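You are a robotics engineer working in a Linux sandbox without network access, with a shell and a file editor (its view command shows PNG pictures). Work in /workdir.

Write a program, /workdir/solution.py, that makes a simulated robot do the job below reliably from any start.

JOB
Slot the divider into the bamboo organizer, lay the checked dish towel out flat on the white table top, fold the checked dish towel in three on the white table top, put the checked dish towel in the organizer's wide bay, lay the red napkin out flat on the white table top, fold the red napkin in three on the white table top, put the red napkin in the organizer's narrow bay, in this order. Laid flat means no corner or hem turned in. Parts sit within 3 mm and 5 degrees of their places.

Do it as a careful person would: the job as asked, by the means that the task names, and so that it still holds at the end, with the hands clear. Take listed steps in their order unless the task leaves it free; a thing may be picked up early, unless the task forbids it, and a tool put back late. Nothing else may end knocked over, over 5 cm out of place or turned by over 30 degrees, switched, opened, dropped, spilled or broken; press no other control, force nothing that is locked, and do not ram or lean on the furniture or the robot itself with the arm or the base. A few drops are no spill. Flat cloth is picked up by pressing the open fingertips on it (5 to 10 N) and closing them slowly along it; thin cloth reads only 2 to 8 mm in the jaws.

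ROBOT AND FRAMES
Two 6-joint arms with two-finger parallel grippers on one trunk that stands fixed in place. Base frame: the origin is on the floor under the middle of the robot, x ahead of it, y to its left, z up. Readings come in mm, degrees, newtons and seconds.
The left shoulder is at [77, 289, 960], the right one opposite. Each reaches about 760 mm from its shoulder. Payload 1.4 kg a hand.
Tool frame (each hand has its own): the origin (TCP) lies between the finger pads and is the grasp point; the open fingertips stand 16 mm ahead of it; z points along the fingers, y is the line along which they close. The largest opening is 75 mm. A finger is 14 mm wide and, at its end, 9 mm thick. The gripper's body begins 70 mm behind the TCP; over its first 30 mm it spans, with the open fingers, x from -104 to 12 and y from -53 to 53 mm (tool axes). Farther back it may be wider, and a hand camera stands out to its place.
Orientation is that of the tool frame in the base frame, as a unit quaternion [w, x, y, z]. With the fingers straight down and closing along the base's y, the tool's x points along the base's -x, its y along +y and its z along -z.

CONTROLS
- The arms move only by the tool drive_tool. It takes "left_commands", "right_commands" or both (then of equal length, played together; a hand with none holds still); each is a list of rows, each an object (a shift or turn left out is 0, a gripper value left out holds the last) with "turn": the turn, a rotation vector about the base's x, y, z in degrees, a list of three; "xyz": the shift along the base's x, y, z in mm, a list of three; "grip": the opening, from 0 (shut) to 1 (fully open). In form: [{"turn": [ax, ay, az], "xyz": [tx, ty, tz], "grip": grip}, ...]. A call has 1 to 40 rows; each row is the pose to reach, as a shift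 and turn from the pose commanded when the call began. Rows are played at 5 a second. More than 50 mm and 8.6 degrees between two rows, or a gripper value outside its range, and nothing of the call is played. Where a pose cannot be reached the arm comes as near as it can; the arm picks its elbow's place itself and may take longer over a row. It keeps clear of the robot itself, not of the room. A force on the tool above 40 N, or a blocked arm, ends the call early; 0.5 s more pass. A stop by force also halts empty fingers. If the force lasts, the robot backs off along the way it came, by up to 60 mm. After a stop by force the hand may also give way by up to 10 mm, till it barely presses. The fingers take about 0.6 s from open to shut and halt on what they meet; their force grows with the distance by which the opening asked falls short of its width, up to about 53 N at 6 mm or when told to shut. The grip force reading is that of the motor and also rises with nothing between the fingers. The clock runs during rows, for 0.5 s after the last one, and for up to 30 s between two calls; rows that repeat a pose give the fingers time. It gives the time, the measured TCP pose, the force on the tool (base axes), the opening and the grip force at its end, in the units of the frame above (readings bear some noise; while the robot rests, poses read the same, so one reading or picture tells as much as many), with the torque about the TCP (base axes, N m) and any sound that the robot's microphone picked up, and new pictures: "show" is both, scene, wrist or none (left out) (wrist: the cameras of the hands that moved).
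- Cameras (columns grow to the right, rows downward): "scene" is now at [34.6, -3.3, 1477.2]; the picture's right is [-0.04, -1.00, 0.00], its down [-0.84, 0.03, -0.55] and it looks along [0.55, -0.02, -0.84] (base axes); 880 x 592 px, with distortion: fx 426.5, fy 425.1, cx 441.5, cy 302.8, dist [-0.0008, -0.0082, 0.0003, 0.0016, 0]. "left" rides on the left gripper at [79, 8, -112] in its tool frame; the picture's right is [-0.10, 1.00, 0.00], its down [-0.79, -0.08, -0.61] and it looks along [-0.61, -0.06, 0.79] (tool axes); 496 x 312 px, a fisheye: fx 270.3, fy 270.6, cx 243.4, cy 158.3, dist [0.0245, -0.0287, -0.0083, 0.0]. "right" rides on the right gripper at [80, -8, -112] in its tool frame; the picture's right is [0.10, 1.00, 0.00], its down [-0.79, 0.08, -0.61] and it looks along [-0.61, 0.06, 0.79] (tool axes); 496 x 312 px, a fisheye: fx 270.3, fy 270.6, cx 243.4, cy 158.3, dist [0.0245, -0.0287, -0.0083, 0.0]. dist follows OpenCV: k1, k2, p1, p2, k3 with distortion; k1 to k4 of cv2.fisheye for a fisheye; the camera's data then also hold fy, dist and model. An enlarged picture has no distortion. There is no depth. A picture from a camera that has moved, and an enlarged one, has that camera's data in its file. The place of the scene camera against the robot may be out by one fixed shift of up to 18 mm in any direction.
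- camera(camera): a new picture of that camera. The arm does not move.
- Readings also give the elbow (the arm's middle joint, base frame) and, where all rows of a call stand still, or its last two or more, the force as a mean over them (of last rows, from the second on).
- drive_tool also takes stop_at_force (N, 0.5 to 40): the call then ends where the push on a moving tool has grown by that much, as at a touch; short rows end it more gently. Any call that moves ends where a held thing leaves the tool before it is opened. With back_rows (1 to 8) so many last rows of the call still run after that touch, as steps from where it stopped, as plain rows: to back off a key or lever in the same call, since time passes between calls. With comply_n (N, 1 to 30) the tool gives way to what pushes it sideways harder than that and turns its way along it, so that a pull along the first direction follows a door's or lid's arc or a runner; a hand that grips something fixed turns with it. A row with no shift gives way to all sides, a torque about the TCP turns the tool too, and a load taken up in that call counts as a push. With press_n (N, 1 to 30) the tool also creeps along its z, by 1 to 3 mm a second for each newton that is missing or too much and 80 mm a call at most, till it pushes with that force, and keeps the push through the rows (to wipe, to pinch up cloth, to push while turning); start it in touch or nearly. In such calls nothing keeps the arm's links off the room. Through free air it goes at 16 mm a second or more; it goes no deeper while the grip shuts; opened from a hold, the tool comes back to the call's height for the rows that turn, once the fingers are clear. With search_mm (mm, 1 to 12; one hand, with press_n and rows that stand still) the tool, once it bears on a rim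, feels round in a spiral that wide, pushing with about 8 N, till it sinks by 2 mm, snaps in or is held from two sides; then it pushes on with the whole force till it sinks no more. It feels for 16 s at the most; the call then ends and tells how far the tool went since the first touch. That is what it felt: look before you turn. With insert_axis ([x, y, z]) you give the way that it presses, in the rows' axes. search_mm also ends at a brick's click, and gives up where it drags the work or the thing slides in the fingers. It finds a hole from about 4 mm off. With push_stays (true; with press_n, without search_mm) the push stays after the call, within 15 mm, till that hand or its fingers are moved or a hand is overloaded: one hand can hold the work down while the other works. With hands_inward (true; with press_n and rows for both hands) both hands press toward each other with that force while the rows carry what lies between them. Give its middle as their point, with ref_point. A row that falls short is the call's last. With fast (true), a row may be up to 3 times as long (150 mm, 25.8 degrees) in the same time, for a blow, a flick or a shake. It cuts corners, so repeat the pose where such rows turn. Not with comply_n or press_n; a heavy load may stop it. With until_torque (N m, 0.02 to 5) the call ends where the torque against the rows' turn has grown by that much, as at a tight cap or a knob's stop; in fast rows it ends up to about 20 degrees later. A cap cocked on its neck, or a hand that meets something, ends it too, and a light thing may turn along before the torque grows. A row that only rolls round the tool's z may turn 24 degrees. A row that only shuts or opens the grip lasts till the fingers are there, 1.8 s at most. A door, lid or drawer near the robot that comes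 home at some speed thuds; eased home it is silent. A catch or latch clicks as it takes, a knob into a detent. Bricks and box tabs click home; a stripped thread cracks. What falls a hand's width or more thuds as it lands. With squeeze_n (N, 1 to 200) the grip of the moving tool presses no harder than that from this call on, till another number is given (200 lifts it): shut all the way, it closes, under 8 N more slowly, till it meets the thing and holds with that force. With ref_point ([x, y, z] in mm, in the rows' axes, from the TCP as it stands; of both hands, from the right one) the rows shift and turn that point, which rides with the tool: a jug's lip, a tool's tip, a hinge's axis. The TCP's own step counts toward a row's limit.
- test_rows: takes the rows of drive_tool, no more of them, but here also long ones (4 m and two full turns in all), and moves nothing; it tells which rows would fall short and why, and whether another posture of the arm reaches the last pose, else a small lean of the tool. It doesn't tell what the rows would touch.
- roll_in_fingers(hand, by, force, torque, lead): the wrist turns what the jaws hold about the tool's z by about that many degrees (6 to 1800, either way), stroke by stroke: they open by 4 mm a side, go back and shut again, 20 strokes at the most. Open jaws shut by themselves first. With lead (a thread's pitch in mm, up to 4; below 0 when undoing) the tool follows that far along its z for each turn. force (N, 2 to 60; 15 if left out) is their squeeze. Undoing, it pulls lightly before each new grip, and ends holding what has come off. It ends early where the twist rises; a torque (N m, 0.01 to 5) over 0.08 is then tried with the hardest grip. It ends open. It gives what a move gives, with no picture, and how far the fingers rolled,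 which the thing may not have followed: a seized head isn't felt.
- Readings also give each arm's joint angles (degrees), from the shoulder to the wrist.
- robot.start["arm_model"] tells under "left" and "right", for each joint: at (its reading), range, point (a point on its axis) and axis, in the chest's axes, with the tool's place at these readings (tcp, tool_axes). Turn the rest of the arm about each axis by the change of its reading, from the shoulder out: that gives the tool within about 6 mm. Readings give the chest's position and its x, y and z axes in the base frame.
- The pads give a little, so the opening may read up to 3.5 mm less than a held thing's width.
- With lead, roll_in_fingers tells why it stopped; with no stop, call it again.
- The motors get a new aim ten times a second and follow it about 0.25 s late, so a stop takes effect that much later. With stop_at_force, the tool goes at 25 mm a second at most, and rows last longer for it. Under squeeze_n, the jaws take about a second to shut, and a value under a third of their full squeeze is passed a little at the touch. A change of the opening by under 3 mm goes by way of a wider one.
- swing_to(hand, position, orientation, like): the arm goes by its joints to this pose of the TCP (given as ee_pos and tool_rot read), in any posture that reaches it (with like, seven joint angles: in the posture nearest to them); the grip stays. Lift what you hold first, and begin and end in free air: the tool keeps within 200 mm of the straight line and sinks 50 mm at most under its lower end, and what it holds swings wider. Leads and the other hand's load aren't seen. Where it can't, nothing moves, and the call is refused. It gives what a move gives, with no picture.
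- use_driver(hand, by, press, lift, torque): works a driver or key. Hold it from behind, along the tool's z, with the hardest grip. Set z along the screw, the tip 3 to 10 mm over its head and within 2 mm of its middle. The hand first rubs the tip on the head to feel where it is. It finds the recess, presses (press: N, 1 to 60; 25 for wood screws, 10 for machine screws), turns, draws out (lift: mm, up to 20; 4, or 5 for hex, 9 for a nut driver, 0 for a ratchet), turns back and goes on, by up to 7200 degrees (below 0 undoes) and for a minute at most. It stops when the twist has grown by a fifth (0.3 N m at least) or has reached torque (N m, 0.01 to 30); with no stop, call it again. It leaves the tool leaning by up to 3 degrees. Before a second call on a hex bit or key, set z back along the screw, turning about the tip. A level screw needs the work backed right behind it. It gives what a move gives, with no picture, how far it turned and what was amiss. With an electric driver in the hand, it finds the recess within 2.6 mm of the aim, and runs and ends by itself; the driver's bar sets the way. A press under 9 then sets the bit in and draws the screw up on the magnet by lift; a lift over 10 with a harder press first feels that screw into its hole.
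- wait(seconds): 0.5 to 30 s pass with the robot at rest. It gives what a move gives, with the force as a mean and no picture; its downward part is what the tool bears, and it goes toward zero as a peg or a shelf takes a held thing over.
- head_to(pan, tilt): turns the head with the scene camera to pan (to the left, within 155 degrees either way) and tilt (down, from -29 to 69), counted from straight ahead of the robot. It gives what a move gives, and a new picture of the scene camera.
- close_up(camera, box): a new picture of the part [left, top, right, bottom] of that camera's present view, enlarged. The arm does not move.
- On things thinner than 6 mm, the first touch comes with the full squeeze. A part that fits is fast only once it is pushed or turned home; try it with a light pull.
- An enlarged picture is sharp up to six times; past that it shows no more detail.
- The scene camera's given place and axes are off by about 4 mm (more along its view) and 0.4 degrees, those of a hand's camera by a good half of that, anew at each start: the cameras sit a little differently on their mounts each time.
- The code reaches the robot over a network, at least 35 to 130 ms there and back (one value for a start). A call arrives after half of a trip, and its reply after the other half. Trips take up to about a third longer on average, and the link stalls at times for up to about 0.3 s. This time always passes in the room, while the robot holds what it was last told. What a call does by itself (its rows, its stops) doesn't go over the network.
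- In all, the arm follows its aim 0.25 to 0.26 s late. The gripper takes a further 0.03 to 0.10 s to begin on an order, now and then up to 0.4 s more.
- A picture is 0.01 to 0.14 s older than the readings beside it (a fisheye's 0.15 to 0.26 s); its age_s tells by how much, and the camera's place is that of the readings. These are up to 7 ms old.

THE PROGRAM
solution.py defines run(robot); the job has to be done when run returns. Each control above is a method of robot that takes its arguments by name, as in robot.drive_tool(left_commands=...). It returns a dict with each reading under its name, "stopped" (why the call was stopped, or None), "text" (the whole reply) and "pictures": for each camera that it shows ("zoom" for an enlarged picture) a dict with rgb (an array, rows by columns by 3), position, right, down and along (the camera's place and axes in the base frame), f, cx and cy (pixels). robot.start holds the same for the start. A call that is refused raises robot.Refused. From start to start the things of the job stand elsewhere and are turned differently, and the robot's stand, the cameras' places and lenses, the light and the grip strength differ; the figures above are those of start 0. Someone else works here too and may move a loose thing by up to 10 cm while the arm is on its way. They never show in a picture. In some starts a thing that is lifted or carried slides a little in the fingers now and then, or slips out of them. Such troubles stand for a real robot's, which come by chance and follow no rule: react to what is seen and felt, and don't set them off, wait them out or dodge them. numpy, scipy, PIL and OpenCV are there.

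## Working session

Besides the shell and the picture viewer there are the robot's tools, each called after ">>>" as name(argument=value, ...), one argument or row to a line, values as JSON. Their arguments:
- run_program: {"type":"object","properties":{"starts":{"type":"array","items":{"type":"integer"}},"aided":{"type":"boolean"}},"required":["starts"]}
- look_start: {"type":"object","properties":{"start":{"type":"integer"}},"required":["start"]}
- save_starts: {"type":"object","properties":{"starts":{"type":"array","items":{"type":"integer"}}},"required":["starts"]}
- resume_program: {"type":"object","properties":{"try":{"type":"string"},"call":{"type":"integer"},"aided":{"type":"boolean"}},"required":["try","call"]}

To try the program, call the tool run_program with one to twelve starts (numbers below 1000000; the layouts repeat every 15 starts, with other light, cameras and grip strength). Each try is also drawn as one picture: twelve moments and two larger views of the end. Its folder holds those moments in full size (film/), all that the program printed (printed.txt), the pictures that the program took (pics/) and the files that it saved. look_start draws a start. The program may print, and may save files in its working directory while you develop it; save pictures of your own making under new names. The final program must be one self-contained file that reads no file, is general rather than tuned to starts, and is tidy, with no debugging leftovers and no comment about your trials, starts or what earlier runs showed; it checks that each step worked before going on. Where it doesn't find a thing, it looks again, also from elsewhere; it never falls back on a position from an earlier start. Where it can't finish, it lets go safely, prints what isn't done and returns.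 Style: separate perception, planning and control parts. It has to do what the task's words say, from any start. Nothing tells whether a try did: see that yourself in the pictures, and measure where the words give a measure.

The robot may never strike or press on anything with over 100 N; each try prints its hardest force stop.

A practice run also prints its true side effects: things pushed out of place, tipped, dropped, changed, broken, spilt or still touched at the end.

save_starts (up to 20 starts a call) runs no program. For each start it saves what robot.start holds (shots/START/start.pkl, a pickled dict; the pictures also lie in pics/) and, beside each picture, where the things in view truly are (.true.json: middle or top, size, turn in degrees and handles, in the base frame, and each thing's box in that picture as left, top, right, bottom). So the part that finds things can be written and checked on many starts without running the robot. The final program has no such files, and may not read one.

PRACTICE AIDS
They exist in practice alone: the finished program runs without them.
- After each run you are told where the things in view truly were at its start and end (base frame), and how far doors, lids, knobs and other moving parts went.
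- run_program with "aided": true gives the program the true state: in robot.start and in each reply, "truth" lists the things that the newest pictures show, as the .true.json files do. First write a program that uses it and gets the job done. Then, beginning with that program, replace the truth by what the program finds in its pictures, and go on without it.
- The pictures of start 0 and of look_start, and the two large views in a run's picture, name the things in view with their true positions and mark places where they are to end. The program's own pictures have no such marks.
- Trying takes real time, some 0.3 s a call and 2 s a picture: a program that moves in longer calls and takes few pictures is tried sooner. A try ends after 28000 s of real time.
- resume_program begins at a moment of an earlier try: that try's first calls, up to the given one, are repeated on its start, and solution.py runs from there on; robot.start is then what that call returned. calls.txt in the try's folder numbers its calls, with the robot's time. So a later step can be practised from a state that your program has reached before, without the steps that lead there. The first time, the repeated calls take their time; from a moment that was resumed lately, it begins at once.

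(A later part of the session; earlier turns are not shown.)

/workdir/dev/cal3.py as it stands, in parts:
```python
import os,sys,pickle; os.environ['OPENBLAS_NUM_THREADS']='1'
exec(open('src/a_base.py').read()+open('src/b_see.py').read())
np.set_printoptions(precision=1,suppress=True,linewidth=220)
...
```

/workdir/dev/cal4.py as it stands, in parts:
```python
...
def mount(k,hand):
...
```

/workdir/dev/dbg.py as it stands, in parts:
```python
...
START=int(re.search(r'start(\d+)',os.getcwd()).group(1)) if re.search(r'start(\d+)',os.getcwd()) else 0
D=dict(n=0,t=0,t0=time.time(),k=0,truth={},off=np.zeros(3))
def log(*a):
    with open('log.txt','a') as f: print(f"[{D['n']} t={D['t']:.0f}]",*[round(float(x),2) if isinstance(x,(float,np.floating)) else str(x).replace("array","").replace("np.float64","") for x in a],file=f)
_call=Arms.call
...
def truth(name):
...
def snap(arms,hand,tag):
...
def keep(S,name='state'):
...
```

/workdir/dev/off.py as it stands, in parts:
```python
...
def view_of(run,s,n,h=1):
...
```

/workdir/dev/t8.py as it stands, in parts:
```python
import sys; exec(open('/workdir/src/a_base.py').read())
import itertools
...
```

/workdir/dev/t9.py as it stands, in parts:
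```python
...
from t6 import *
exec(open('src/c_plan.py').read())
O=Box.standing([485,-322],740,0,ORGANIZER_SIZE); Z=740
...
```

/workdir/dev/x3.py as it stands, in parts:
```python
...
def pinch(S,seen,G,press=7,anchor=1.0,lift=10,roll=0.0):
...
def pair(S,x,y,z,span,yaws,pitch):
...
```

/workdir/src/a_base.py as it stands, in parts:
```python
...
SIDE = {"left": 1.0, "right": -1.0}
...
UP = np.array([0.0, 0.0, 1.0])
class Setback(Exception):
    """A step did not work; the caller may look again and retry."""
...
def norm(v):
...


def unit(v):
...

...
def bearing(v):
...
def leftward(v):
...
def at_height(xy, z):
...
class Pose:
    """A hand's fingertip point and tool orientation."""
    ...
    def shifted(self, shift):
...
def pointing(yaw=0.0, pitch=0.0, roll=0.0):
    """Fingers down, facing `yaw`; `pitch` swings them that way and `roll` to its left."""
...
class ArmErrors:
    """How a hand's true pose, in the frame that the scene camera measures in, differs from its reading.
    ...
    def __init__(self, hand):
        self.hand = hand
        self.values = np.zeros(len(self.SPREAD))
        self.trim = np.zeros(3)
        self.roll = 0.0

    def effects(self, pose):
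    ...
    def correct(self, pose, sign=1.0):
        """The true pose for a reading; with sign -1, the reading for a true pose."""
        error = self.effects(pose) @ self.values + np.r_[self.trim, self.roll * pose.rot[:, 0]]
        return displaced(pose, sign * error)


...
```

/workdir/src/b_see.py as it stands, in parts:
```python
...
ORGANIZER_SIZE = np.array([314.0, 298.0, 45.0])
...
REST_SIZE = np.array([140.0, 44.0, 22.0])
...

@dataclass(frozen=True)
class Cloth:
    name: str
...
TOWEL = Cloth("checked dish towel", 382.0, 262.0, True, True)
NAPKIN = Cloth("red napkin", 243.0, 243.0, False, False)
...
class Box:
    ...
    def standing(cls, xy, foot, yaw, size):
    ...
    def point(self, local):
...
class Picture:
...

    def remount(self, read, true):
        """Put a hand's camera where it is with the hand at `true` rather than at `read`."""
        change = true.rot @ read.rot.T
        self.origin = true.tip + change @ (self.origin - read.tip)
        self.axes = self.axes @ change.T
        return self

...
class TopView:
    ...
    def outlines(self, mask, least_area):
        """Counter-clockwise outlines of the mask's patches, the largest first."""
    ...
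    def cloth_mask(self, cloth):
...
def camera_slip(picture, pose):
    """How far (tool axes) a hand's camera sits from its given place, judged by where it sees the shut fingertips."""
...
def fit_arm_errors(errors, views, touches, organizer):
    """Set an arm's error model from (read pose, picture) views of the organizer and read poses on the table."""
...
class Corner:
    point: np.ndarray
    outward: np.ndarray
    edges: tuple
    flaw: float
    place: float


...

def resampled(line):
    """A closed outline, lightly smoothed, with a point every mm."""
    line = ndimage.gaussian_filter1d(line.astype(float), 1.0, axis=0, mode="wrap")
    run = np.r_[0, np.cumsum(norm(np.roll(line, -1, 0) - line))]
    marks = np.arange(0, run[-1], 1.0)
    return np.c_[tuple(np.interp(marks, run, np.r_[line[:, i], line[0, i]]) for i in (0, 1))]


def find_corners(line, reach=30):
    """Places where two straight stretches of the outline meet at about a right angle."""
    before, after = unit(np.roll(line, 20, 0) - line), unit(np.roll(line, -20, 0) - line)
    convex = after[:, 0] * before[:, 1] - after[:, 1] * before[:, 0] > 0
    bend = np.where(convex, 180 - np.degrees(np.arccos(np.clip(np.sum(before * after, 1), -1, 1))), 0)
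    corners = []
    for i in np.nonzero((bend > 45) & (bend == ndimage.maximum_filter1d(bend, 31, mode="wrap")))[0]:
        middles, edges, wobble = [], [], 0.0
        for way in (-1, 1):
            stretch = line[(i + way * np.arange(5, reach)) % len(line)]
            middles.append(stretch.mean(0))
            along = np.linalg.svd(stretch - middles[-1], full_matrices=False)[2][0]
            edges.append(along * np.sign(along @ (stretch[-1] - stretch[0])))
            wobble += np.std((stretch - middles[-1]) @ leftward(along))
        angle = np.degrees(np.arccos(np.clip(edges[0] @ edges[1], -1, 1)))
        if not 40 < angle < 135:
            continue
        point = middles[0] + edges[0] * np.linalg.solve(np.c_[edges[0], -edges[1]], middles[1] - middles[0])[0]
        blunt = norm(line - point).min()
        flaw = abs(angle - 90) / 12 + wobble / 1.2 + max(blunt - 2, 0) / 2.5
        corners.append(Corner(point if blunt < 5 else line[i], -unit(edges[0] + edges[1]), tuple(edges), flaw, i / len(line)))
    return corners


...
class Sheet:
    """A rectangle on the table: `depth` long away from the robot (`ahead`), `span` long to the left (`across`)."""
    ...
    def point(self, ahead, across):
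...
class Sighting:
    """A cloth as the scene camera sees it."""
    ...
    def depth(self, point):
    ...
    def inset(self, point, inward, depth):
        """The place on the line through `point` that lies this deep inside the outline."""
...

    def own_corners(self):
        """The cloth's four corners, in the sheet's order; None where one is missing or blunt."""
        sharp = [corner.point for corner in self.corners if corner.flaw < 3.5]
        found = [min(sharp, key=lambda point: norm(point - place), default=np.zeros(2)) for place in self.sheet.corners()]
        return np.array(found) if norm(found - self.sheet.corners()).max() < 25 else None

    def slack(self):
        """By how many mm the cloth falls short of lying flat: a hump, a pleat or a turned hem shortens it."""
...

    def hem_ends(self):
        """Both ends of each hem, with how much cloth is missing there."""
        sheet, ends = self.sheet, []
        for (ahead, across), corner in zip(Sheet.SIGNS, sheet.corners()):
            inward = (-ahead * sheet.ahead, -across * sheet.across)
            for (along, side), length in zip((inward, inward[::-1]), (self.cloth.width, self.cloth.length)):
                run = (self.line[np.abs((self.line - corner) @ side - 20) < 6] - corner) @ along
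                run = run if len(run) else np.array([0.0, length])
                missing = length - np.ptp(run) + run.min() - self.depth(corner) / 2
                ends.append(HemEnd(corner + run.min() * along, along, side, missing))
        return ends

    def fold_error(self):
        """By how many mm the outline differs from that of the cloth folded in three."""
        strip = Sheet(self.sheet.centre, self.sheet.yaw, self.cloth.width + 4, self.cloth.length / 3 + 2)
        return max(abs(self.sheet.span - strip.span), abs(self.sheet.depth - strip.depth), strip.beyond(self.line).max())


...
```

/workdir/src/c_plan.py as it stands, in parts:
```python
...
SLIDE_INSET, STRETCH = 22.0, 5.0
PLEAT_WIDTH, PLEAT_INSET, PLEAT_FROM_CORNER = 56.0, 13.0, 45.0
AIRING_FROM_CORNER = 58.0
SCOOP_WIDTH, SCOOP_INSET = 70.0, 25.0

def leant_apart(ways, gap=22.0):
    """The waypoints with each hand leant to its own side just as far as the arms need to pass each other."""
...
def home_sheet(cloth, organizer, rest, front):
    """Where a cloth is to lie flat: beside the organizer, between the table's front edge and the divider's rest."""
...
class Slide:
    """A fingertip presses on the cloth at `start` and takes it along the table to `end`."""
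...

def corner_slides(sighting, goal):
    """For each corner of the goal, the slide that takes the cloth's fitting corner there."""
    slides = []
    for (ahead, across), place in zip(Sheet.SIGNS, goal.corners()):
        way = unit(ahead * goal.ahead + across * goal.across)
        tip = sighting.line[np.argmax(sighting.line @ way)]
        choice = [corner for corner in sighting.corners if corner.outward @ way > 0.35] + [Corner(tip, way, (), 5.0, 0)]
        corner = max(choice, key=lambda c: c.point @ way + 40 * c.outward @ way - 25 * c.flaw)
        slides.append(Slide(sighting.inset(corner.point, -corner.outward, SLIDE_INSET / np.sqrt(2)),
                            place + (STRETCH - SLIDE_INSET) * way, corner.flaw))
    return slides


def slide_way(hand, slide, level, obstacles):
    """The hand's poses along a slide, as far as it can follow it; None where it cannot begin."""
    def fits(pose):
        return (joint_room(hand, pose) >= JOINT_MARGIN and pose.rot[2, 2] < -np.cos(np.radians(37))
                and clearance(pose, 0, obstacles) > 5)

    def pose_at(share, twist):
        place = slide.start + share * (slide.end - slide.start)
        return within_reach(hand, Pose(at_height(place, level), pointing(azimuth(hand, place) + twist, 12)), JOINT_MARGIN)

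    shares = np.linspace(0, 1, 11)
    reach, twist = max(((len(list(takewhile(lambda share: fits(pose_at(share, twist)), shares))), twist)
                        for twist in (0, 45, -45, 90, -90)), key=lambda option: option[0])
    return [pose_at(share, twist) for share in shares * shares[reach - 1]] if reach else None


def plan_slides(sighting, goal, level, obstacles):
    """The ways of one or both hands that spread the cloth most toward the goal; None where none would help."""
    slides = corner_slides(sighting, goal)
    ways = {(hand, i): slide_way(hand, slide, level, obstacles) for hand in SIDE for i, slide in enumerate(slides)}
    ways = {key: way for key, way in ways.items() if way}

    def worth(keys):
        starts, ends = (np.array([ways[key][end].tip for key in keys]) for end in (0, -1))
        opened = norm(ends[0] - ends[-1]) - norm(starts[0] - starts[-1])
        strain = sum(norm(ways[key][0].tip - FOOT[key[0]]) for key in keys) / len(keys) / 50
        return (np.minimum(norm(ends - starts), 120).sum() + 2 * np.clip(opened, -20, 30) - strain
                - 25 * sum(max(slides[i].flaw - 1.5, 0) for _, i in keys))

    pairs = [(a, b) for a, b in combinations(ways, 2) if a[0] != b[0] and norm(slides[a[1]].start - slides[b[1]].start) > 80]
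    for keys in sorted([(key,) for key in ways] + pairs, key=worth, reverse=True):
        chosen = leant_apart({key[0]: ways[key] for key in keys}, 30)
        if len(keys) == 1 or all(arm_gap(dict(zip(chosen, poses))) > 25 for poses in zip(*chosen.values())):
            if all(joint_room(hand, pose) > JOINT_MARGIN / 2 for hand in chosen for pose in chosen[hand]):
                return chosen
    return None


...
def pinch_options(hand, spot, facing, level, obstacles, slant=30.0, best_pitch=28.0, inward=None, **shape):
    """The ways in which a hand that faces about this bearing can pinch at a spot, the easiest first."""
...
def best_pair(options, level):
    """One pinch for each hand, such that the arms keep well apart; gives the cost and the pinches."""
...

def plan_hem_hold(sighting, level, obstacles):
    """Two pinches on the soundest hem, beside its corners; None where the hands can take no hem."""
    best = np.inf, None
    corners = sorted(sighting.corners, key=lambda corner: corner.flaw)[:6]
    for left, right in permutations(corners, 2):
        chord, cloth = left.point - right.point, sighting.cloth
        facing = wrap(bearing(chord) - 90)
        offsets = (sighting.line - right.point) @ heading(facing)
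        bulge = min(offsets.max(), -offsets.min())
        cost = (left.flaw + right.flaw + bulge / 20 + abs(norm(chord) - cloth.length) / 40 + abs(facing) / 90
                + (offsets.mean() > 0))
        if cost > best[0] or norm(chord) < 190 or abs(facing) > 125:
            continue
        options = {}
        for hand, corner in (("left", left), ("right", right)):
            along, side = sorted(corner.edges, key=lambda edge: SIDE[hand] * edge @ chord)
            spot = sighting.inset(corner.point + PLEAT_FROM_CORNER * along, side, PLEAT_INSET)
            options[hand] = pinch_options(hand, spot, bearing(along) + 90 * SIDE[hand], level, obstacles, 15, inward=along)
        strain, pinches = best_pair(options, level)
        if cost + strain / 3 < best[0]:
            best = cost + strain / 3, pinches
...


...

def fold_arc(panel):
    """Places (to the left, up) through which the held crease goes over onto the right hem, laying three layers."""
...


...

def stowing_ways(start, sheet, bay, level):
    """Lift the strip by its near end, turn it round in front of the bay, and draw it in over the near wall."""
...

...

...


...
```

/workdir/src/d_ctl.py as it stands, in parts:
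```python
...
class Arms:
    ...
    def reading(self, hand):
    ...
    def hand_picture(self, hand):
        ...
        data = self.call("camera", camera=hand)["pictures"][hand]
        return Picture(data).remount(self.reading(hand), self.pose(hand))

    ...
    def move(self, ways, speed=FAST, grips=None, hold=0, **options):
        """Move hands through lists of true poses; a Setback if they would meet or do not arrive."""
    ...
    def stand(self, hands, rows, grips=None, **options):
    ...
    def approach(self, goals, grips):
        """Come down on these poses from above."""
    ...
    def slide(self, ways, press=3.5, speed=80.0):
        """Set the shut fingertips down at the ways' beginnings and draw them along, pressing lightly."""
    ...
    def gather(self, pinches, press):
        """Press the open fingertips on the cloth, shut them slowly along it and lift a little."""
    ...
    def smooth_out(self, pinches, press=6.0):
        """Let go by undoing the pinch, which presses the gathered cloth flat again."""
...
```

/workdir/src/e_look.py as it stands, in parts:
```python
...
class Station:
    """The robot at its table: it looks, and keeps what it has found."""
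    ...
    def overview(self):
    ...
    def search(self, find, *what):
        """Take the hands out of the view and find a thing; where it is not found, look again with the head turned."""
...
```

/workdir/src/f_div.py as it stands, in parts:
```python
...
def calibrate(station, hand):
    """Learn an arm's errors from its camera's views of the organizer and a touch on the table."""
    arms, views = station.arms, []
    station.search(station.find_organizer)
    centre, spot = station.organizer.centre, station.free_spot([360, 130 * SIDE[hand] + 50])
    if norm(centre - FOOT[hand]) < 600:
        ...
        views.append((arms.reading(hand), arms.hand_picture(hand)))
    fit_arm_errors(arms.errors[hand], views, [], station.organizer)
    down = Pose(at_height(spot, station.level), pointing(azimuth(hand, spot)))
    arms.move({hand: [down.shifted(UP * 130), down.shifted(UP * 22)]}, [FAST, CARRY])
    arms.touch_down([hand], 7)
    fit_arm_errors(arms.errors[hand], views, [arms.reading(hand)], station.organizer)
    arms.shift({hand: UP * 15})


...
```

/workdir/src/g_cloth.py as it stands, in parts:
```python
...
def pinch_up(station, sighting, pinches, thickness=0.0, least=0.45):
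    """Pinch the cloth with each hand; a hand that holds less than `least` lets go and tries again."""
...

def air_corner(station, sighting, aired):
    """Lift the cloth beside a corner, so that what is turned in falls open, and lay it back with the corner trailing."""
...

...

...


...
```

View /workdir/dev/s.png

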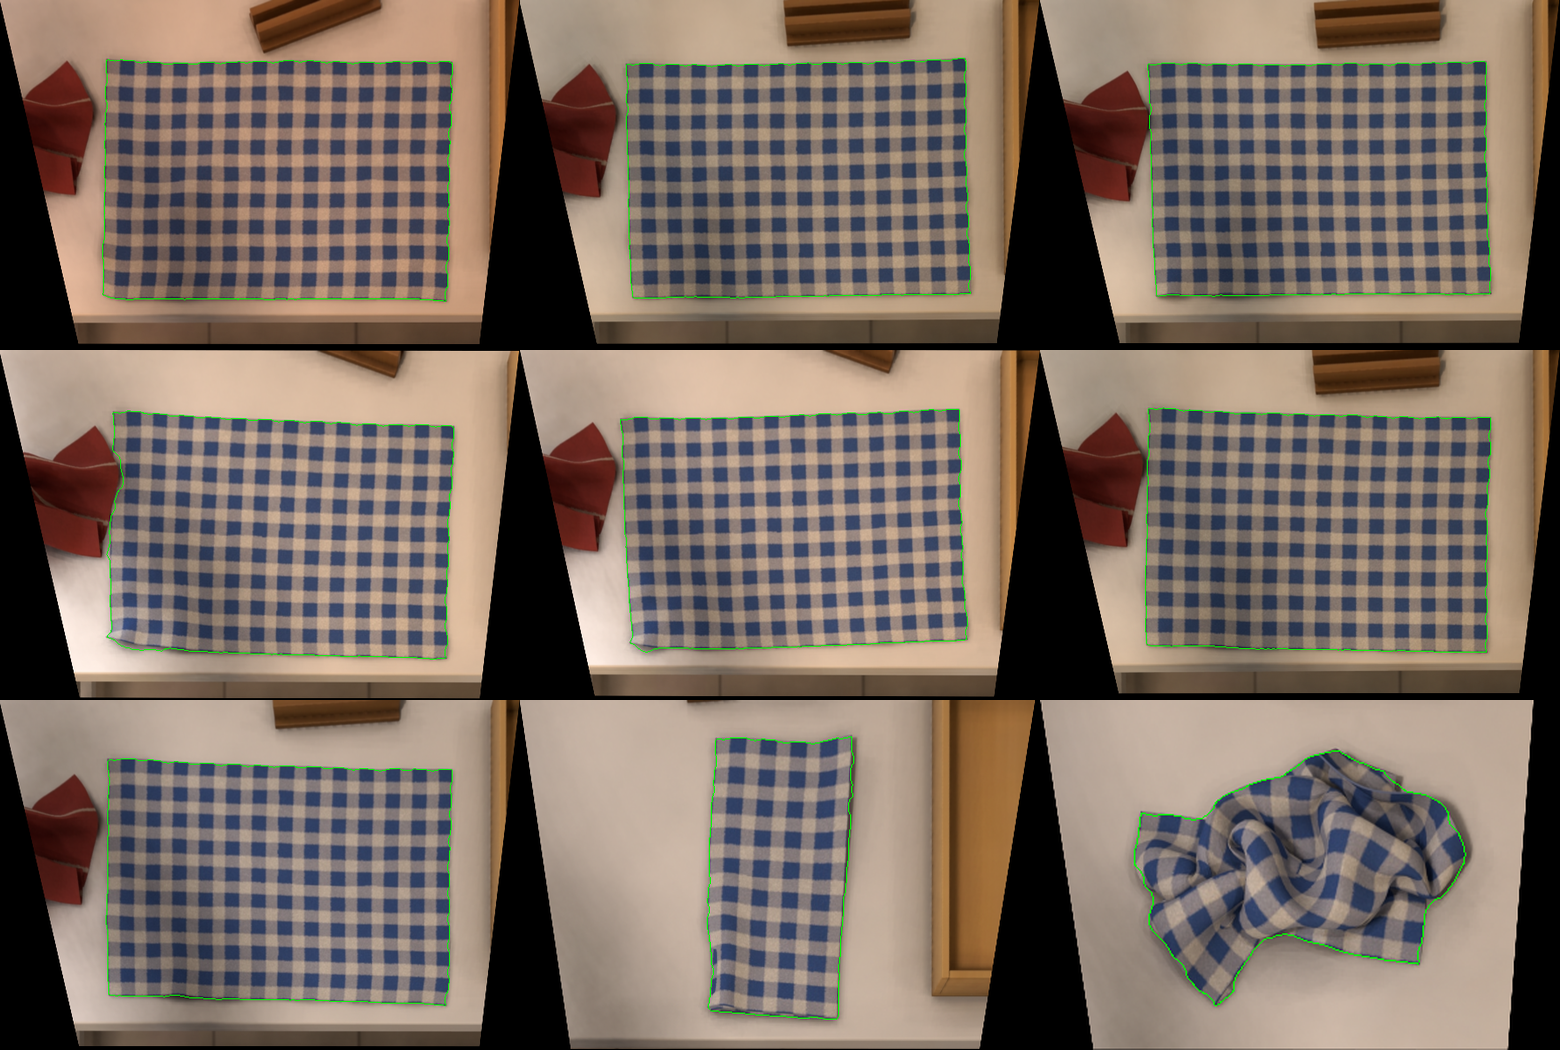

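```bash
cd /workdir; python3 - <<'E'
import re
def sub(p,a,b):
    s=open(p).read(); assert s.count(a)==1,(p,a,s.count(a)); open(p,'w').write(s.replace(a,b))
def cut(p,start,end,b):
    s=open(p).read(); i=s.index(start); j=s.index(end,i); open(p,'w').write(s[:i]+b+s[j:])
open('dev/ed.py','w').write('''def sub(p,a,b):
    p='/workdir/src/'+p; s=open(p).read(); assert s.count(a)==1,(p,a,s.count(a)); open(p,'w').write(s.replace(a,b))
def cut(p,start,end,b):
    p='/workdir/src/'+p; s=open(p).read(); i=s.index(start); j=s.index(end,i) if end else len(s); open(p,'w').write(s[:i]+b+s[j:])
''')
exec(open('dev/ed.py').read())
sub('a_base.py',"""        self.trim = np.zeros(3)
        self.roll = 0.0
""","""        self.trim = np.zeros(3)
        self.camera = np.zeros(3)
""")
sub('a_base.py',"np.r_[self.trim, self.roll * pose.rot[:, 0]]","np.r_[self.trim, 0, 0, 0]")
sub('b_see.py','''    def remount(self, read, true):
        """Put a hand's camera where it is with the hand at `true` rather than at `read`."""
        change = true.rot @ read.rot.T
        self.origin = true.tip + change @ (self.origin - read.tip)
''','''    def remount(self, read, true, slip):
        """Put a hand's camera where it is with the hand at `true` rather than at `read`, and slipped on its mount."""
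        change = true.rot @ read.rot.T
        self.origin = true.tip + change @ (self.origin - read.tip) + true.rot @ slip
''')
sub('d_ctl.py',"remount(self.reading(hand), self.pose(hand))","remount(self.reading(hand), self.pose(hand), self.errors[hand].camera)")
sub('f_div.py',"""    arms, views = station.arms, []
""","""    arms, views = station.arms, []
    errors = arms.errors[hand] = ArmErrors(hand)
""")
sub('f_div.py',"""    fit_arm_errors(arms.errors[hand], views, [], station.organizer)
""","""    errors.camera = np.median([camera_slip(picture, pose) for pose, picture in views], axis=0)
    for pose, picture in views:
        picture.remount(pose, pose, errors.camera)
    fit_arm_errors(errors, views, [], station.organizer)
""")
sub('f_div.py',"fit_arm_errors(arms.errors[hand], views, [arms","fit_arm_errors(errors, views, [arms")
# corner picking on the sighting
sub('b_see.py','''    def own_corners(self):''','''    def corner_toward(self, way):
        """The corner that best stands for the cloth's own corner in this direction; else the outline's tip there."""
        tip = self.line[np.argmax(self.line @ way)]
        choice = [corner for corner in self.corners if corner.outward @ way > 0.35] + [Corner(tip, way, 5.0)]
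        return max(choice, key=lambda corner: corner.point @ way + 40 * corner.outward @ way - 25 * corner.flaw)

    def own_corners(self):''')
sub('b_see.py',"""    edges: tuple
    flaw: float
    place: float
""","""    flaw: float
""")
sub('b_see.py',"-unit(edges[0] + edges[1]), tuple(edges), flaw, i / len(line))","-unit(edges[0] + edges[1]), flaw)")
cut('b_see.py',"@dataclass\nclass HemEnd","def resampled","")
cut('b_see.py',"    def hem_ends(self):","    def fold_error",'''    def missing(self, ahead, across):
        """How much cloth (mm) seems to be missing at the hem on this side."""
        sheet, lacks = self.sheet, []
        outward, full = ahead * sheet.ahead + across * sheet.across, self.cloth.width if ahead else self.cloth.length
        for signs, corner in zip(Sheet.SIGNS, sheet.corners()):
            if np.dot(signs, (ahead, across)) > 0:
                side = outward - signs[0] * sheet.ahead - signs[1] * sheet.across
                run = (corner - self.line[np.abs((self.line - corner) @ side - 20) < 6]) @ outward
                lacks.append(full - np.ptp(run) + run.min() - self.depth(corner) / 2 if len(run) else 0.0)
        return max(lacks)

''')
cut('c_plan.py',"def corner_slides","def slide_way",'''def corner_slides(sighting, goal, front):
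    """For each corner of the goal, the slide that takes the cloth's fitting corner there."""
    slides = []
    for (ahead, across), place in zip(Sheet.SIGNS, goal.corners()):
        way = unit(ahead * goal.ahead + across * goal.across)
        corner = sighting.corner_toward(way)
        start = sighting.inset(corner.point, -corner.outward, SLIDE_INSET / np.sqrt(2))
        onto_table = np.array([max(front + 10 - start[0], 0), 0])
        slides.append(Slide(start + onto_table, place + (STRETCH - SLIDE_INSET) * way + onto_table, corner.flaw))
    return slides


''')
sub('c_plan.py',"def plan_slides(sighting, goal, level, obstacles):","def plan_slides(sighting, goal, level, obstacles, front):")
sub('c_plan.py',"corner_slides(sighting, goal)\n","corner_slides(sighting, goal, front)\n")
cut('c_plan.py',"def plan_hem_hold","def fold_arc",'''def plan_two_pinches(spots, closing, level, obstacles):
    """A pinch at each of two spots, closing along this line; None where the hands cannot do that together."""
    def options(hand, spot):
        return sorted((pinch for way in (90, -90) for pinch in pinch_options(
            hand, spot, bearing(closing) + way, level, obstacles, inward=closing)), key=lambda pinch: pinch.cost)

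    pairs = [best_pair({hand: options(hand, spot) for hand, spot in zip(SIDE, order)}, level) for order in permutations(spots)]
    return min(pairs, key=lambda pair: pair[0])[1]


def plan_hem_lift(sighting, side, home, level, obstacles):
    """Pinches on the two edges that meet the hem on this side, and where their middle belongs on the table."""
    outward = side[0] * sighting.sheet.ahead + side[1] * sighting.sheet.across
    spots = [sighting.inset(sighting.corner_toward(unit(outward + end)).point - LIFT_FROM_HEM * outward, -end, PLEAT_INSET)
             for end in (leftward(outward), -leftward(outward))]
    place = home.point(side[0] * (home.depth / 2 - LIFT_FROM_HEM), side[1] * (home.span / 2 - LIFT_FROM_HEM))
    return plan_two_pinches(spots, -outward, level, obstacles), place


def airing_arc(missing, travel):
    """Places (outward, up) through which a held hem is lifted till it hangs free, and laid down `travel` farther out."""
    flap = LIFT_FROM_HEM - PLEAT_WIDTH / 2 + np.clip(missing, 15, 50)
    return [(min(travel, 60) - flap, flap + 42), (travel + 0.55 * flap, flap), (travel, 8.0)]


def plan_crease_hold(sighting, level, obstacles):
    """Pinches at both ends of the crease a third of the way in from the cloth's left hem."""
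    sheet = sighting.sheet
    spots = [sighting.inset(sheet.point(end * sheet.depth / 2, sheet.span / 6), -end * sheet.ahead, PLEAT_INSET) for end in (-1, 1)]
    return plan_two_pinches(spots, sheet.across, level, obstacles)


def carrying(pinches, way, places, level):
    """The hands' ways with the cloth taut between them, through places (along `way`, up) counted from the pinches."""
    middle = np.mean([pinch.spot for pinch in pinches.values()], axis=0)
    return leant_apart({hand: [pinch.pose(level + up).shifted(at_height(along * way + 2 * unit(pinch.spot - middle), 0))
                               for along, up in places] for hand, pinch in pinches.items()})


''')
sub('c_plan.py',"""PLEAT_WIDTH, PLEAT_INSET, PLEAT_FROM_CORNER = 56.0, 13.0, 45.0
AIRING_FROM_CORNER = 58.0
""","""PLEAT_WIDTH, PLEAT_INSET, LIFT_FROM_HEM = 56.0, 13.0, 58.0
""")
cut('g_cloth.py',"def air_corner","def stow",'''def air_hem(station, sighting, aired):
    """Lift the hem where most is missing, so that what is turned in falls open, and lay it down in its place.

    `aired` counts the tries at each side.
    """
    for side in sorted(aired, key=lambda side: (aired[side] * 12 - min(sighting.missing(*side), 40), -side[1])):
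        pinches, place = plan_hem_lift(sighting, side, station.home(sighting.cloth), station.level, station.obstacles)
        if pinches:
            break
    else:
        raise Setback(f"no hem of the {sighting.cloth.name} is within reach")
    aired[side] += 1
    outward = side[0] * sighting.sheet.ahead + side[1] * sighting.sheet.across
    travel = (place - np.mean([pinch.spot for pinch in pinches.values()], axis=0)) @ outward
    log('air', side, [round(sighting.missing(*s)) for s in aired], travel, {h: (p.spot - D['off'][:2], round(p.yaw), p.pitch) for h, p in pinches.items()})
    pinch_up(station, sighting, pinches)
    arc = airing_arc(sighting.missing(*side), travel)
    station.arms.move(carrying(pinches, outward, arc[:1], station.level), 90, hold=3)
    station.arms.move(carrying(pinches, outward, arc[1:], station.level), 70)
    station.arms.smooth_out(pinches)


def flatten(station, cloth):
    """Draw the corners out, and air the hems that stay short, till the cloth lies flat in its place; gives it as last seen."""
    aired, best, idle = dict.fromkeys(((0, 1), (0, -1), (1, 0), (-1, 0)), 0), 0.0, 0
    for attempt in range(14):
        sighting, home = station.search(station.find_cloth, cloth), station.home(cloth)
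        if sighting.slack() < 5 + attempt / 6 and norm(sighting.sheet.corners() - home.corners()).max() < 25:
            return sighting
        idle = 0 if sighting.cover > best + 0.015 else idle + 1
        best = max(best, sighting.cover)
        if (idle > 1 and sighting.slack() > 6) or (attempt == 0 and sighting.sheet.depth > 0.75 * cloth.width and sighting.cover < 0.6):
            air_hem(station, sighting, aired)
            best = 0.0
            continue
        ways = plan_slides(sighting, home, station.level, station.obstacles, station.front)
        if ways is None:
            raise Setback(f"the {cloth.name} is out of reach")
        log('slide', {hand: (way[0].tip[:2] - D['off'][:2], way[-1].tip[:2] - D['off'][:2]) for hand, way in ways.items()})
        station.arms.slide(ways)
    raise Setback(f"the {cloth.name} does not lie flat")


def fold_in_three(station, sighting):
    """Lift the flat cloth by the crease after its left third and lay that on the right hem."""
    arms, sheet = station.arms, sighting.sheet
    pinches = plan_crease_hold(sighting, station.level, station.obstacles)
    if pinches is None:
        raise Setback(f"the hands cannot reach both ends of the {sighting.cloth.name}'s crease")
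    pinch_up(station, sighting, pinches)
    arc = fold_arc(sheet.span / 3)
    arms.move(carrying(pinches, sheet.across, arc[:3], station.level), 90, hold=3)
    arms.move(carrying(pinches, sheet.across, arc[3:], station.level), 90)
    arms.stand(SIDE, 2, {hand: 20 for hand in SIDE})
    arms.move(carrying(pinches, sheet.across, arc[-1] + np.array([(-30, 0), (-34, 35)]), station.level), 60)


''')
E
cat > dev/y4.py <<'E'
def ready(robot):
    S=Station(robot); S.search(S.survey); calibrate(S,'right'); calibrate(S,'left'); d,S.rest=S.search(S.find_divider); return S
def dump_towel(S):
    A=S.arms; s=S.search(S.find_cloth,TOWEL); p=pinch_options('right',s.middle,40,S.level,S.obstacles)[0]
    A.approach({'right':p.pose(S.level+50)},{'right':60}); A.move({'right':[p.pose(S.level+8)]},60); A.gather({'right':p},7)
    up=p.pose(S.level+290); o=Pose(at_height(S.organizer.centre[:2]+[0,-30],S.level+290),pointing(0,15))
    A.move({'right':[up,o,o.shifted(-200*UP)]},180); A.stand(['right'],3,{'right':70})
def corners(S,cloth,sheet,tag,hands=True):
    S.overview(); t=truth(cloth.name); o=D['off'][:2]; A=S.arms
    loc=lambda p:[int(round(v)) for v in ((p[:2]-sheet.centre)@sheet.ahead,(p[:2]-sheet.centre)@sheet.across-sheet.span/6,p[2]-S.level)]
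    c=[loc(np.array(q)+D['off']) for q in t['corners']]
    log('  ',tag,*([loc(A.pose(h).tip) for h in SIDE] if hands else []),'|',*c)
def fold_test(S,seen,arc,release,width=56):
    A=S.arms; sh=seen.sheet; P=plan_crease_hold(seen,S.level,S.obstacles); P={h:replace(p,width=width) for h,p in P.items()}
    log('fold',arc,release,width,{h:(p.spot-D['off'][:2],round(p.yaw),p.pitch) for h,p in P.items()}); pinch_up(S,seen,P); near=min(P,key=lambda h:P[h].spot[0])
    corners(S,seen.cloth,sh,'P')
    for a in arc:
        A.move(carrying(P,sh.across,[a],S.level),70,hold=1); corners(S,seen.cloth,sh,a); snap(A,near,'f')
    A.stand(SIDE,2,{h:20 for h in SIDE})
    A.move(carrying(P,sh.across,np.array(arc[-1])+np.array(release),S.level),60); corners(S,seen.cloth,sh,'R'); snap(A,near,'f')
    return S.search(S.find_cloth,seen.cloth,6)
REL=[(-30,0),(-34,35)]
NAP=[([(30,25),(13,43),(-17,56),(-44,54),(-74,34),(-97,15)],REL,56),
     ([(-12,22),(-35,45),(-55,52),(-80,45),(-105,28),(-118,15)],REL,56),
     ([(-12,30),(-35,58),(-55,66),(-80,58),(-100,35),(-108,15)],REL,56),
     ([(-12,25),(-40,55),(-62,62),(-88,52),(-112,30),(-125,15)],[(-16,0),(-20,35)],40)]
@guarded
def run(robot):
    S=ready(robot); k=START//15
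    if k<2:
        seen=flatten(S,TOWEL); keep(S,'flat')
        for i in range(2):
            fold_test(S,seen,[tuple(np.round(a)) for a in fold_arc(seen.sheet.span/3)[1:]],REL); keep(S,f'fold{i}')
            if i==0: seen=flatten(S,TOWEL)
    else:
        dump_towel(S)
        for i in range(2):
            seen=flatten(S,NAPKIN); keep(S,f'flat{i}'); fold_test(S,seen,*NAP[(2*k+i)%4]); keep(S,f'fold{i}')
E
dev/mk.sh dbg.py y4.py; cat > dev/t34.py <<'E'
exec(open('/workdir/dev/off.py').read())
import time
org=Box.standing([485,-322],740,0,ORGANIZER_SIZE); rest=Box.standing([660,0],740,90,REST_SIZE)
for s,n,c in ((3,101,TOWEL),(3,176,TOWEL),(3,215,NAPKIN),(3,265,NAPKIN),(3,250,NAPKIN)):
    p,v=view_of('035',s,n); S=Sighting(c,v,v.outlines(v.cloth_mask(c),1500)[0]); home=home_sheet(c,org,rest,295)
    for side in ((0,1),(0,-1),(1,0),(-1,0)):
        t=time.time(); P,place=plan_hem_lift(S,side,home,740,[org,rest]); print(n,side,round(S.missing(*side)),P and {h:(p.spot.round(),round(p.yaw),p.pitch,round(p.cost,1)) for h,p in P.items()},round(time.time()-t,1))
    P=plan_crease_hold(S,740,[org,rest]); print('  crease',P and {h:(p.spot.round(),round(p.yaw),p.pitch) for h,p in P.items()})
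E
python3 dev/t34.py | sed 's/array//g; s/np.float64//g'
```

```text
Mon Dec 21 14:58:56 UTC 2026
101 (0, 1) 23 {'left': (([565., 206.]), 1, (32.0), (0.0)), 'right': (([333., 193.]), 1, (32.0), (0.0))} 0.2
101 (0, -1) 15 {'left': (([331., -57.]), 1, (32.0), (0.0)), 'right': (([568., -62.]), 1, (26.0), (0.0))} 0.2
101 (1, 0) -4 {'left': (([524., 251.]), -89, (26.0), (0.0)), 'right': (([ 526., -105.]), -269, (26.0), (0.0))} 0.2
101 (-1, 0) 6 {'left': (([377., 238.]), -89, (26.0), (0.0)), 'right': (([ 376., -101.]), 91, (26.0), (0.0))} 0.3
  crease {'left': (([566., 136.]), 1, (26.0)), 'right': (([331., 133.]), 1, (32.0))}
176 (0, 1) 262 {'left': (([322.,  -0.]), -3, (26.0), (0.0)), 'right': (([567.,  -6.]), -3, (32.0), (0.0))} 0.2
176 (0, -1) 257 {'left': (([322., -14.]), -3, (26.0), (0.0)), 'right': (([565., -24.]), -3, (26.0), (0.0))} 0.2
176 (1, 0) -10 {'left': (([523.,  40.]), 267, (38.0), (0.2)), 'right': (([527., -70.]), 87, (32.0), (0.0))} 0.2
176 (-1, 0) -6 {'left': (([371.,  42.]), -93, (38.0), (0.2)), 'right': (([363., -59.]), 87, (32.0), (0.0))} 0.4
  crease {'left': (([567.,   6.]), -3, (32.0)), 'right': (([324.,  17.]), -3, (26.0))}
215 (0, 1) 11 {'left': (([541., 153.]), 14, (32.0), (0.4)), 'right': (([330., 174.]), -1, (32.0), (0.0))} 0.2
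215 (0, -1) 7 {'left': (([540.,  38.]), 14, (38.0), (0.5)), 'right': (([330.,  50.]), -1, (32.0), (0.0))} 0.2
215 (1, 0) 11 {'left': (([496., 207.]), 269, (26.0), (0.0)), 'right': (([499.,  -4.]), 89, (26.0), (0.0))} 0.2
215 (-1, 0) 6 {'left': (([379., 208.]), -91, (26.0), (0.0)), 'right': (([373.,   2.]), 89, (26.0), (0.0))} 0.3
  crease {'left': (([540., 140.]), -16, (38.0)), 'right': (([331., 145.]), -1, (32.0))}
265 (0, 1) 166 {'left': (([575.,  50.]), 22, (32.0), (0.0)), 'right': (([343.,  29.]), 22, (32.0), (0.0))} 0.2
265 (0, -1) 155 {'left': (([531., 158.]), 22, (26.0), (0.0)), 'right': (([360., -13.]), 22, (26.0), (0.0))} 0.3
265 (1, 0) 12 None 0.2
265 (-1, 0) 11 {'left': (([376.,  83.]), -68, (38.0), (0.2)), 'right': (([426., -20.]), 112, (32.0), (0.0))} 0.4
  crease {'left': (([522.,  96.]), 22, (8.0)), 'right': (([351.,  26.]), 22, (38.0))}
250 (0, 1) -2 {'left': (([550., 171.]), 1, (20.0), (0.1)), 'right': (([333., 171.]), 1, (32.0), (0.0))} 0.2
250 (0, -1) -3 {'left': (([551.,  43.]), 1, (20.0), (0.1)), 'right': (([334.,  41.]), 1, (32.0), (0.0))} 0.2
250 (1, 0) -3 {'left': (([505., 214.]), -89, (26.0), (0.0)), 'right': (([509.,  -1.]), -269, (26.0), (0.0))} 0.2
250 (-1, 0) -2 {'left': (([377., 211.]), -89, (26.0), (0.0)), 'right': (([379.,  -3.]), 91, (26.0), (0.0))} 0.3
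  crease {'left': (([549., 148.]), 1, (20.0)), 'right': (([334., 145.]), 1, (32.0))}
```

>>> run_program(
  starts=[1,7,26,28,31,37,46,56],
  aided=true,
)

```text
start 1: the program ran to its end; ended at 326 s after 175 calls; force stops 0; side effects: none; picture: runs/036_start1/film.png
truly, at the start (base frame, mm): bamboo divider middle [677.0, 41.0, 772.0], turned -92.0 degrees; checked dish towel middle [470.0, 49.0, 759.0]; white table top top [635.0, -22.0, 740.0], turned 90.0 degrees; organizer's wide bay top [485.0, -261.0, 744.0], turned 0.0 degrees; red napkin middle [466.0, 353.0, 762.0]; organizer's narrow bay top [485.0, -407.0, 744.0], turned 0.0 degrees; bamboo organizer middle [485.0, -322.0, 762.0], turned 0.0 degrees
truly, at the end (base frame, mm): bamboo divider middle [677.0, 41.0, 772.0], turned -92.0 degrees; checked dish towel middle [451.0, 2.0, 741.0]; white table top top [635.0, -22.0, 740.0], turned 90.0 degrees; red napkin middle [466.0, 353.0, 762.0]; organizer's narrow bay top [485.0, -407.0, 744.0], turned 0.0 degrees; slotted rest middle [677.0, 41.0, 751.0], turned -92.0 degrees; bamboo organizer middle [485.0, -322.0, 762.0], turned 0.0 degrees
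EXC

start 7: the program ran to its end; ended at 328 s after 177 calls; force stops 0; side effects: none; picture: runs/036_start7/film.png
truly, at the start (base frame, mm): bamboo divider middle [704.0, -12.0, 772.0], turned -117.0 degrees; checked dish towel middle [470.0, 49.0, 759.0]; white table top top [635.0, -22.0, 740.0], turned 90.0 degrees; organizer's wide bay top [485.0, -261.0, 744.0], turned 0.0 degrees; red napkin middle [466.0, 353.0, 762.0]; organizer's narrow bay top [485.0, -407.0, 744.0], turned 0.0 degrees; bamboo organizer middle [485.0, -322.0, 762.0], turned 0.0 degrees; slotted rest middle [704.0, -12.0, 751.0], turned -117.0 degrees
truly, at the end (base frame, mm): bamboo divider middle [704.0, -12.0, 772.0], turned -117.0 degrees; checked dish towel middle [450.0, 57.0, 741.0]; white table top top [635.0, -22.0, 740.0], turned 90.0 degrees; organizer's wide bay top [485.0, -261.0, 744.0], turned 0.0 degrees; red napkin middle [466.0, 353.0, 762.0]; organizer's narrow bay top [485.0, -407.0, 744.0], turned 0.0 degrees; slotted rest middle [704.0, -12.0, 751.0], turned -117.0 degrees; bamboo organizer middle [485.0, -322.0, 762.0], turned 0.0 degrees
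EXC

start 26: the program ran to its end; ended at 333 s after 174 calls; force stops 0; side effects: none; picture: runs/036_start26/film.png
truly, at the start (base frame, mm): bamboo divider middle [722.0, -64.0, 772.0], turned -88.0 degrees; checked dish towel middle [470.0, 49.0, 759.0]; white table top top [635.0, -22.0, 740.0], turned 90.0 degrees; organizer's wide bay top [485.0, -261.0, 744.0], turned 0.0 degrees; red napkin middle [466.0, 353.0, 762.0]; organizer's narrow bay top [485.0, -407.0, 744.0], turned 0.0 degrees; bamboo organizer middle [485.0, -322.0, 762.0], turned 0.0 degrees
truly, at the end (base frame, mm): bamboo divider middle [722.0, -64.0, 772.0], turned -88.0 degrees; checked dish towel middle [451.0, 57.0, 741.0]; white table top top [635.0, -22.0, 740.0], turned 90.0 degrees; organizer's wide bay top [485.0, -261.0, 744.0], turned 0.0 degrees; red napkin middle [466.0, 353.0, 762.0]; organizer's narrow bay top [485.0, -407.0, 744.0], turned 0.0 degrees; bamboo organizer middle [485.0, -322.0, 762.0], turned 0.0 degrees; slotted rest middle [722.0, -64.0, 751.0], turned -88.0 degrees
EXC

start 28: the program ran to its end; ended at 332 s after 187 calls; force stops 0; side effects: none; picture: runs/036_start28/film.png
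truly, at the start (base frame, mm): bamboo divider middle [693.0, 2.0, 772.0], turned -64.0 degrees; checked dish towel middle [470.0, 50.0, 759.0]; white table top top [635.0, -22.0, 740.0], turned 90.0 degrees; organizer's wide bay top [485.0, -260.0, 744.0], turned 0.0 degrees; red napkin middle [466.0, 354.0, 762.0]; organizer's narrow bay top [485.0, -406.0, 744.0], turned 0.0 degrees; bamboo organizer middle [485.0, -322.0, 762.0], turned 0.0 degrees
truly, at the end (base frame, mm): bamboo divider middle [693.0, 2.0, 772.0], turned -64.0 degrees; checked dish towel middle [451.0, 68.0, 742.0]; white table top top [635.0, -22.0, 740.0], turned 90.0 degrees; red napkin middle [466.0, 354.0, 762.0]; organizer's narrow bay top [485.0, -406.0, 744.0], turned 0.0 degrees; slotted rest middle [693.0, 2.0, 751.0], turned -64.0 degrees; bamboo organizer middle [485.0, -322.0, 762.0], turned 0.0 degrees
EXC

start 31: the program ran to its end; ended at 402 s after 191 calls; force stops 0; side effects: none; picture: runs/036_start31/film.png
truly, at the start (base frame, mm): bamboo divider middle [677.0, 41.0, 772.0], turned -92.0 degrees; checked dish towel middle [470.0, 49.0, 759.0]; white table top top [635.0, -22.0, 740.0], turned 90.0 degrees; organizer's wide bay top [485.0, -261.0, 744.0], turned 0.0 degrees; red napkin middle [466.0, 353.0, 762.0]; organizer's narrow bay top [485.0, -407.0, 744.0], turned 0.0 degrees; bamboo organizer middle [485.0, -322.0, 762.0], turned 0.0 degrees
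truly, at the end (base frame, mm): bamboo divider middle [677.0, 41.0, 772.0], turned -92.0 degrees; checked dish towel middle [483.0, -358.0, 776.0]; white table top top [635.0, -22.0, 740.0], turned 90.0 degrees; red napkin middle [510.0, 85.0, 743.0]; slotted rest middle [677.0, 41.0, 751.0], turned -92.0 degrees; bamboo organizer middle [485.0, -322.0, 762.0], turned 0.0 degrees
EXC

start 37: the program ran to its end; ended at 404 s after 193 calls; force stops 0; side effects: none; picture: runs/036_start37/film.png
truly, at the start (base frame, mm): bamboo divider middle [704.0, -12.0, 772.0], turned -117.0 degrees; checked dish towel middle [470.0, 49.0, 759.0]; white table top top [635.0, -22.0, 740.0], turned 90.0 degrees; organizer's wide bay top [485.0, -261.0, 744.0], turned 0.0 degrees; red napkin middle [466.0, 353.0, 762.0]; organizer's narrow bay top [485.0, -407.0, 744.0], turned 0.0 degrees; bamboo organizer middle [485.0, -322.0, 762.0], turned 0.0 degrees
truly, at the end (base frame, mm): bamboo divider middle [704.0, -12.0, 772.0], turned -117.0 degrees; checked dish towel middle [479.0, -350.0, 773.0]; white table top top [635.0, -22.0, 740.0], turned 90.0 degrees; red napkin middle [497.0, 86.0, 745.0]; organizer's narrow bay top [485.0, -407.0, 744.0], turned 0.0 degrees; slotted rest middle [704.0, -12.0, 751.0], turned -117.0 degrees; bamboo organizer middle [485.0, -322.0, 762.0], turned 0.0 degrees
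EXC

start 46: the program ran to its end; ended at 388 s after 190 calls; force stops 0; side effects: none; picture: runs/036_start46/film.png
truly, at the start (base frame, mm): bamboo divider middle [677.0, 41.0, 772.0], turned -92.0 degrees; checked dish towel middle [470.0, 49.0, 759.0]; white table top top [635.0, -22.0, 740.0], turned 90.0 degrees; organizer's wide bay top [485.0, -261.0, 744.0], turned 0.0 degrees; red napkin middle [466.0, 353.0, 762.0]; organizer's narrow bay top [485.0, -407.0, 744.0], turned 0.0 degrees; bamboo organizer middle [485.0, -322.0, 762.0], turned 0.0 degrees; slotted rest middle [677.0, 41.0, 751.0], turned -92.0 degrees
truly, at the end (base frame, mm): bamboo divider middle [677.0, 41.0, 772.0], turned -92.0 degrees; checked dish towel middle [485.0, -368.0, 780.0]; white table top top [635.0, -22.0, 740.0], turned 90.0 degrees; red napkin middle [394.0, 85.0, 744.0]; bamboo organizer middle [485.0, -322.0, 762.0], turned 0.0 degrees; slotted rest middle [677.0, 41.0, 751.0], turned -92.0 degrees
EXC

start 56: the program ran to its end; ended at 370 s after 186 calls; force stops 0; side effects: none; picture: runs/036_start56/film.png
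truly, at the start (base frame, mm): bamboo divider middle [722.0, -64.0, 772.0], turned -88.0 degrees; checked dish towel middle [470.0, 49.0, 759.0]; white table top top [635.0, -22.0, 740.0], turned 90.0 degrees; organizer's wide bay top [485.0, -261.0, 744.0], turned 0.0 degrees; red napkin middle [466.0, 353.0, 762.0]; organizer's narrow bay top [485.0, -407.0, 744.0], turned 0.0 degrees; bamboo organizer middle [485.0, -322.0, 762.0], turned 0.0 degrees
truly, at the end (base frame, mm): bamboo divider middle [722.0, -64.0, 772.0], turned -88.0 degrees; checked dish towel middle [483.0, -361.0, 776.0]; white table top top [635.0, -22.0, 740.0], turned 90.0 degrees; red napkin middle [378.0, 105.0, 744.0]; bamboo organizer middle [485.0, -322.0, 762.0], turned 0.0 degrees; slotted rest middle [722.0, -64.0, 751.0], turned -88.0 degrees
EXC
```

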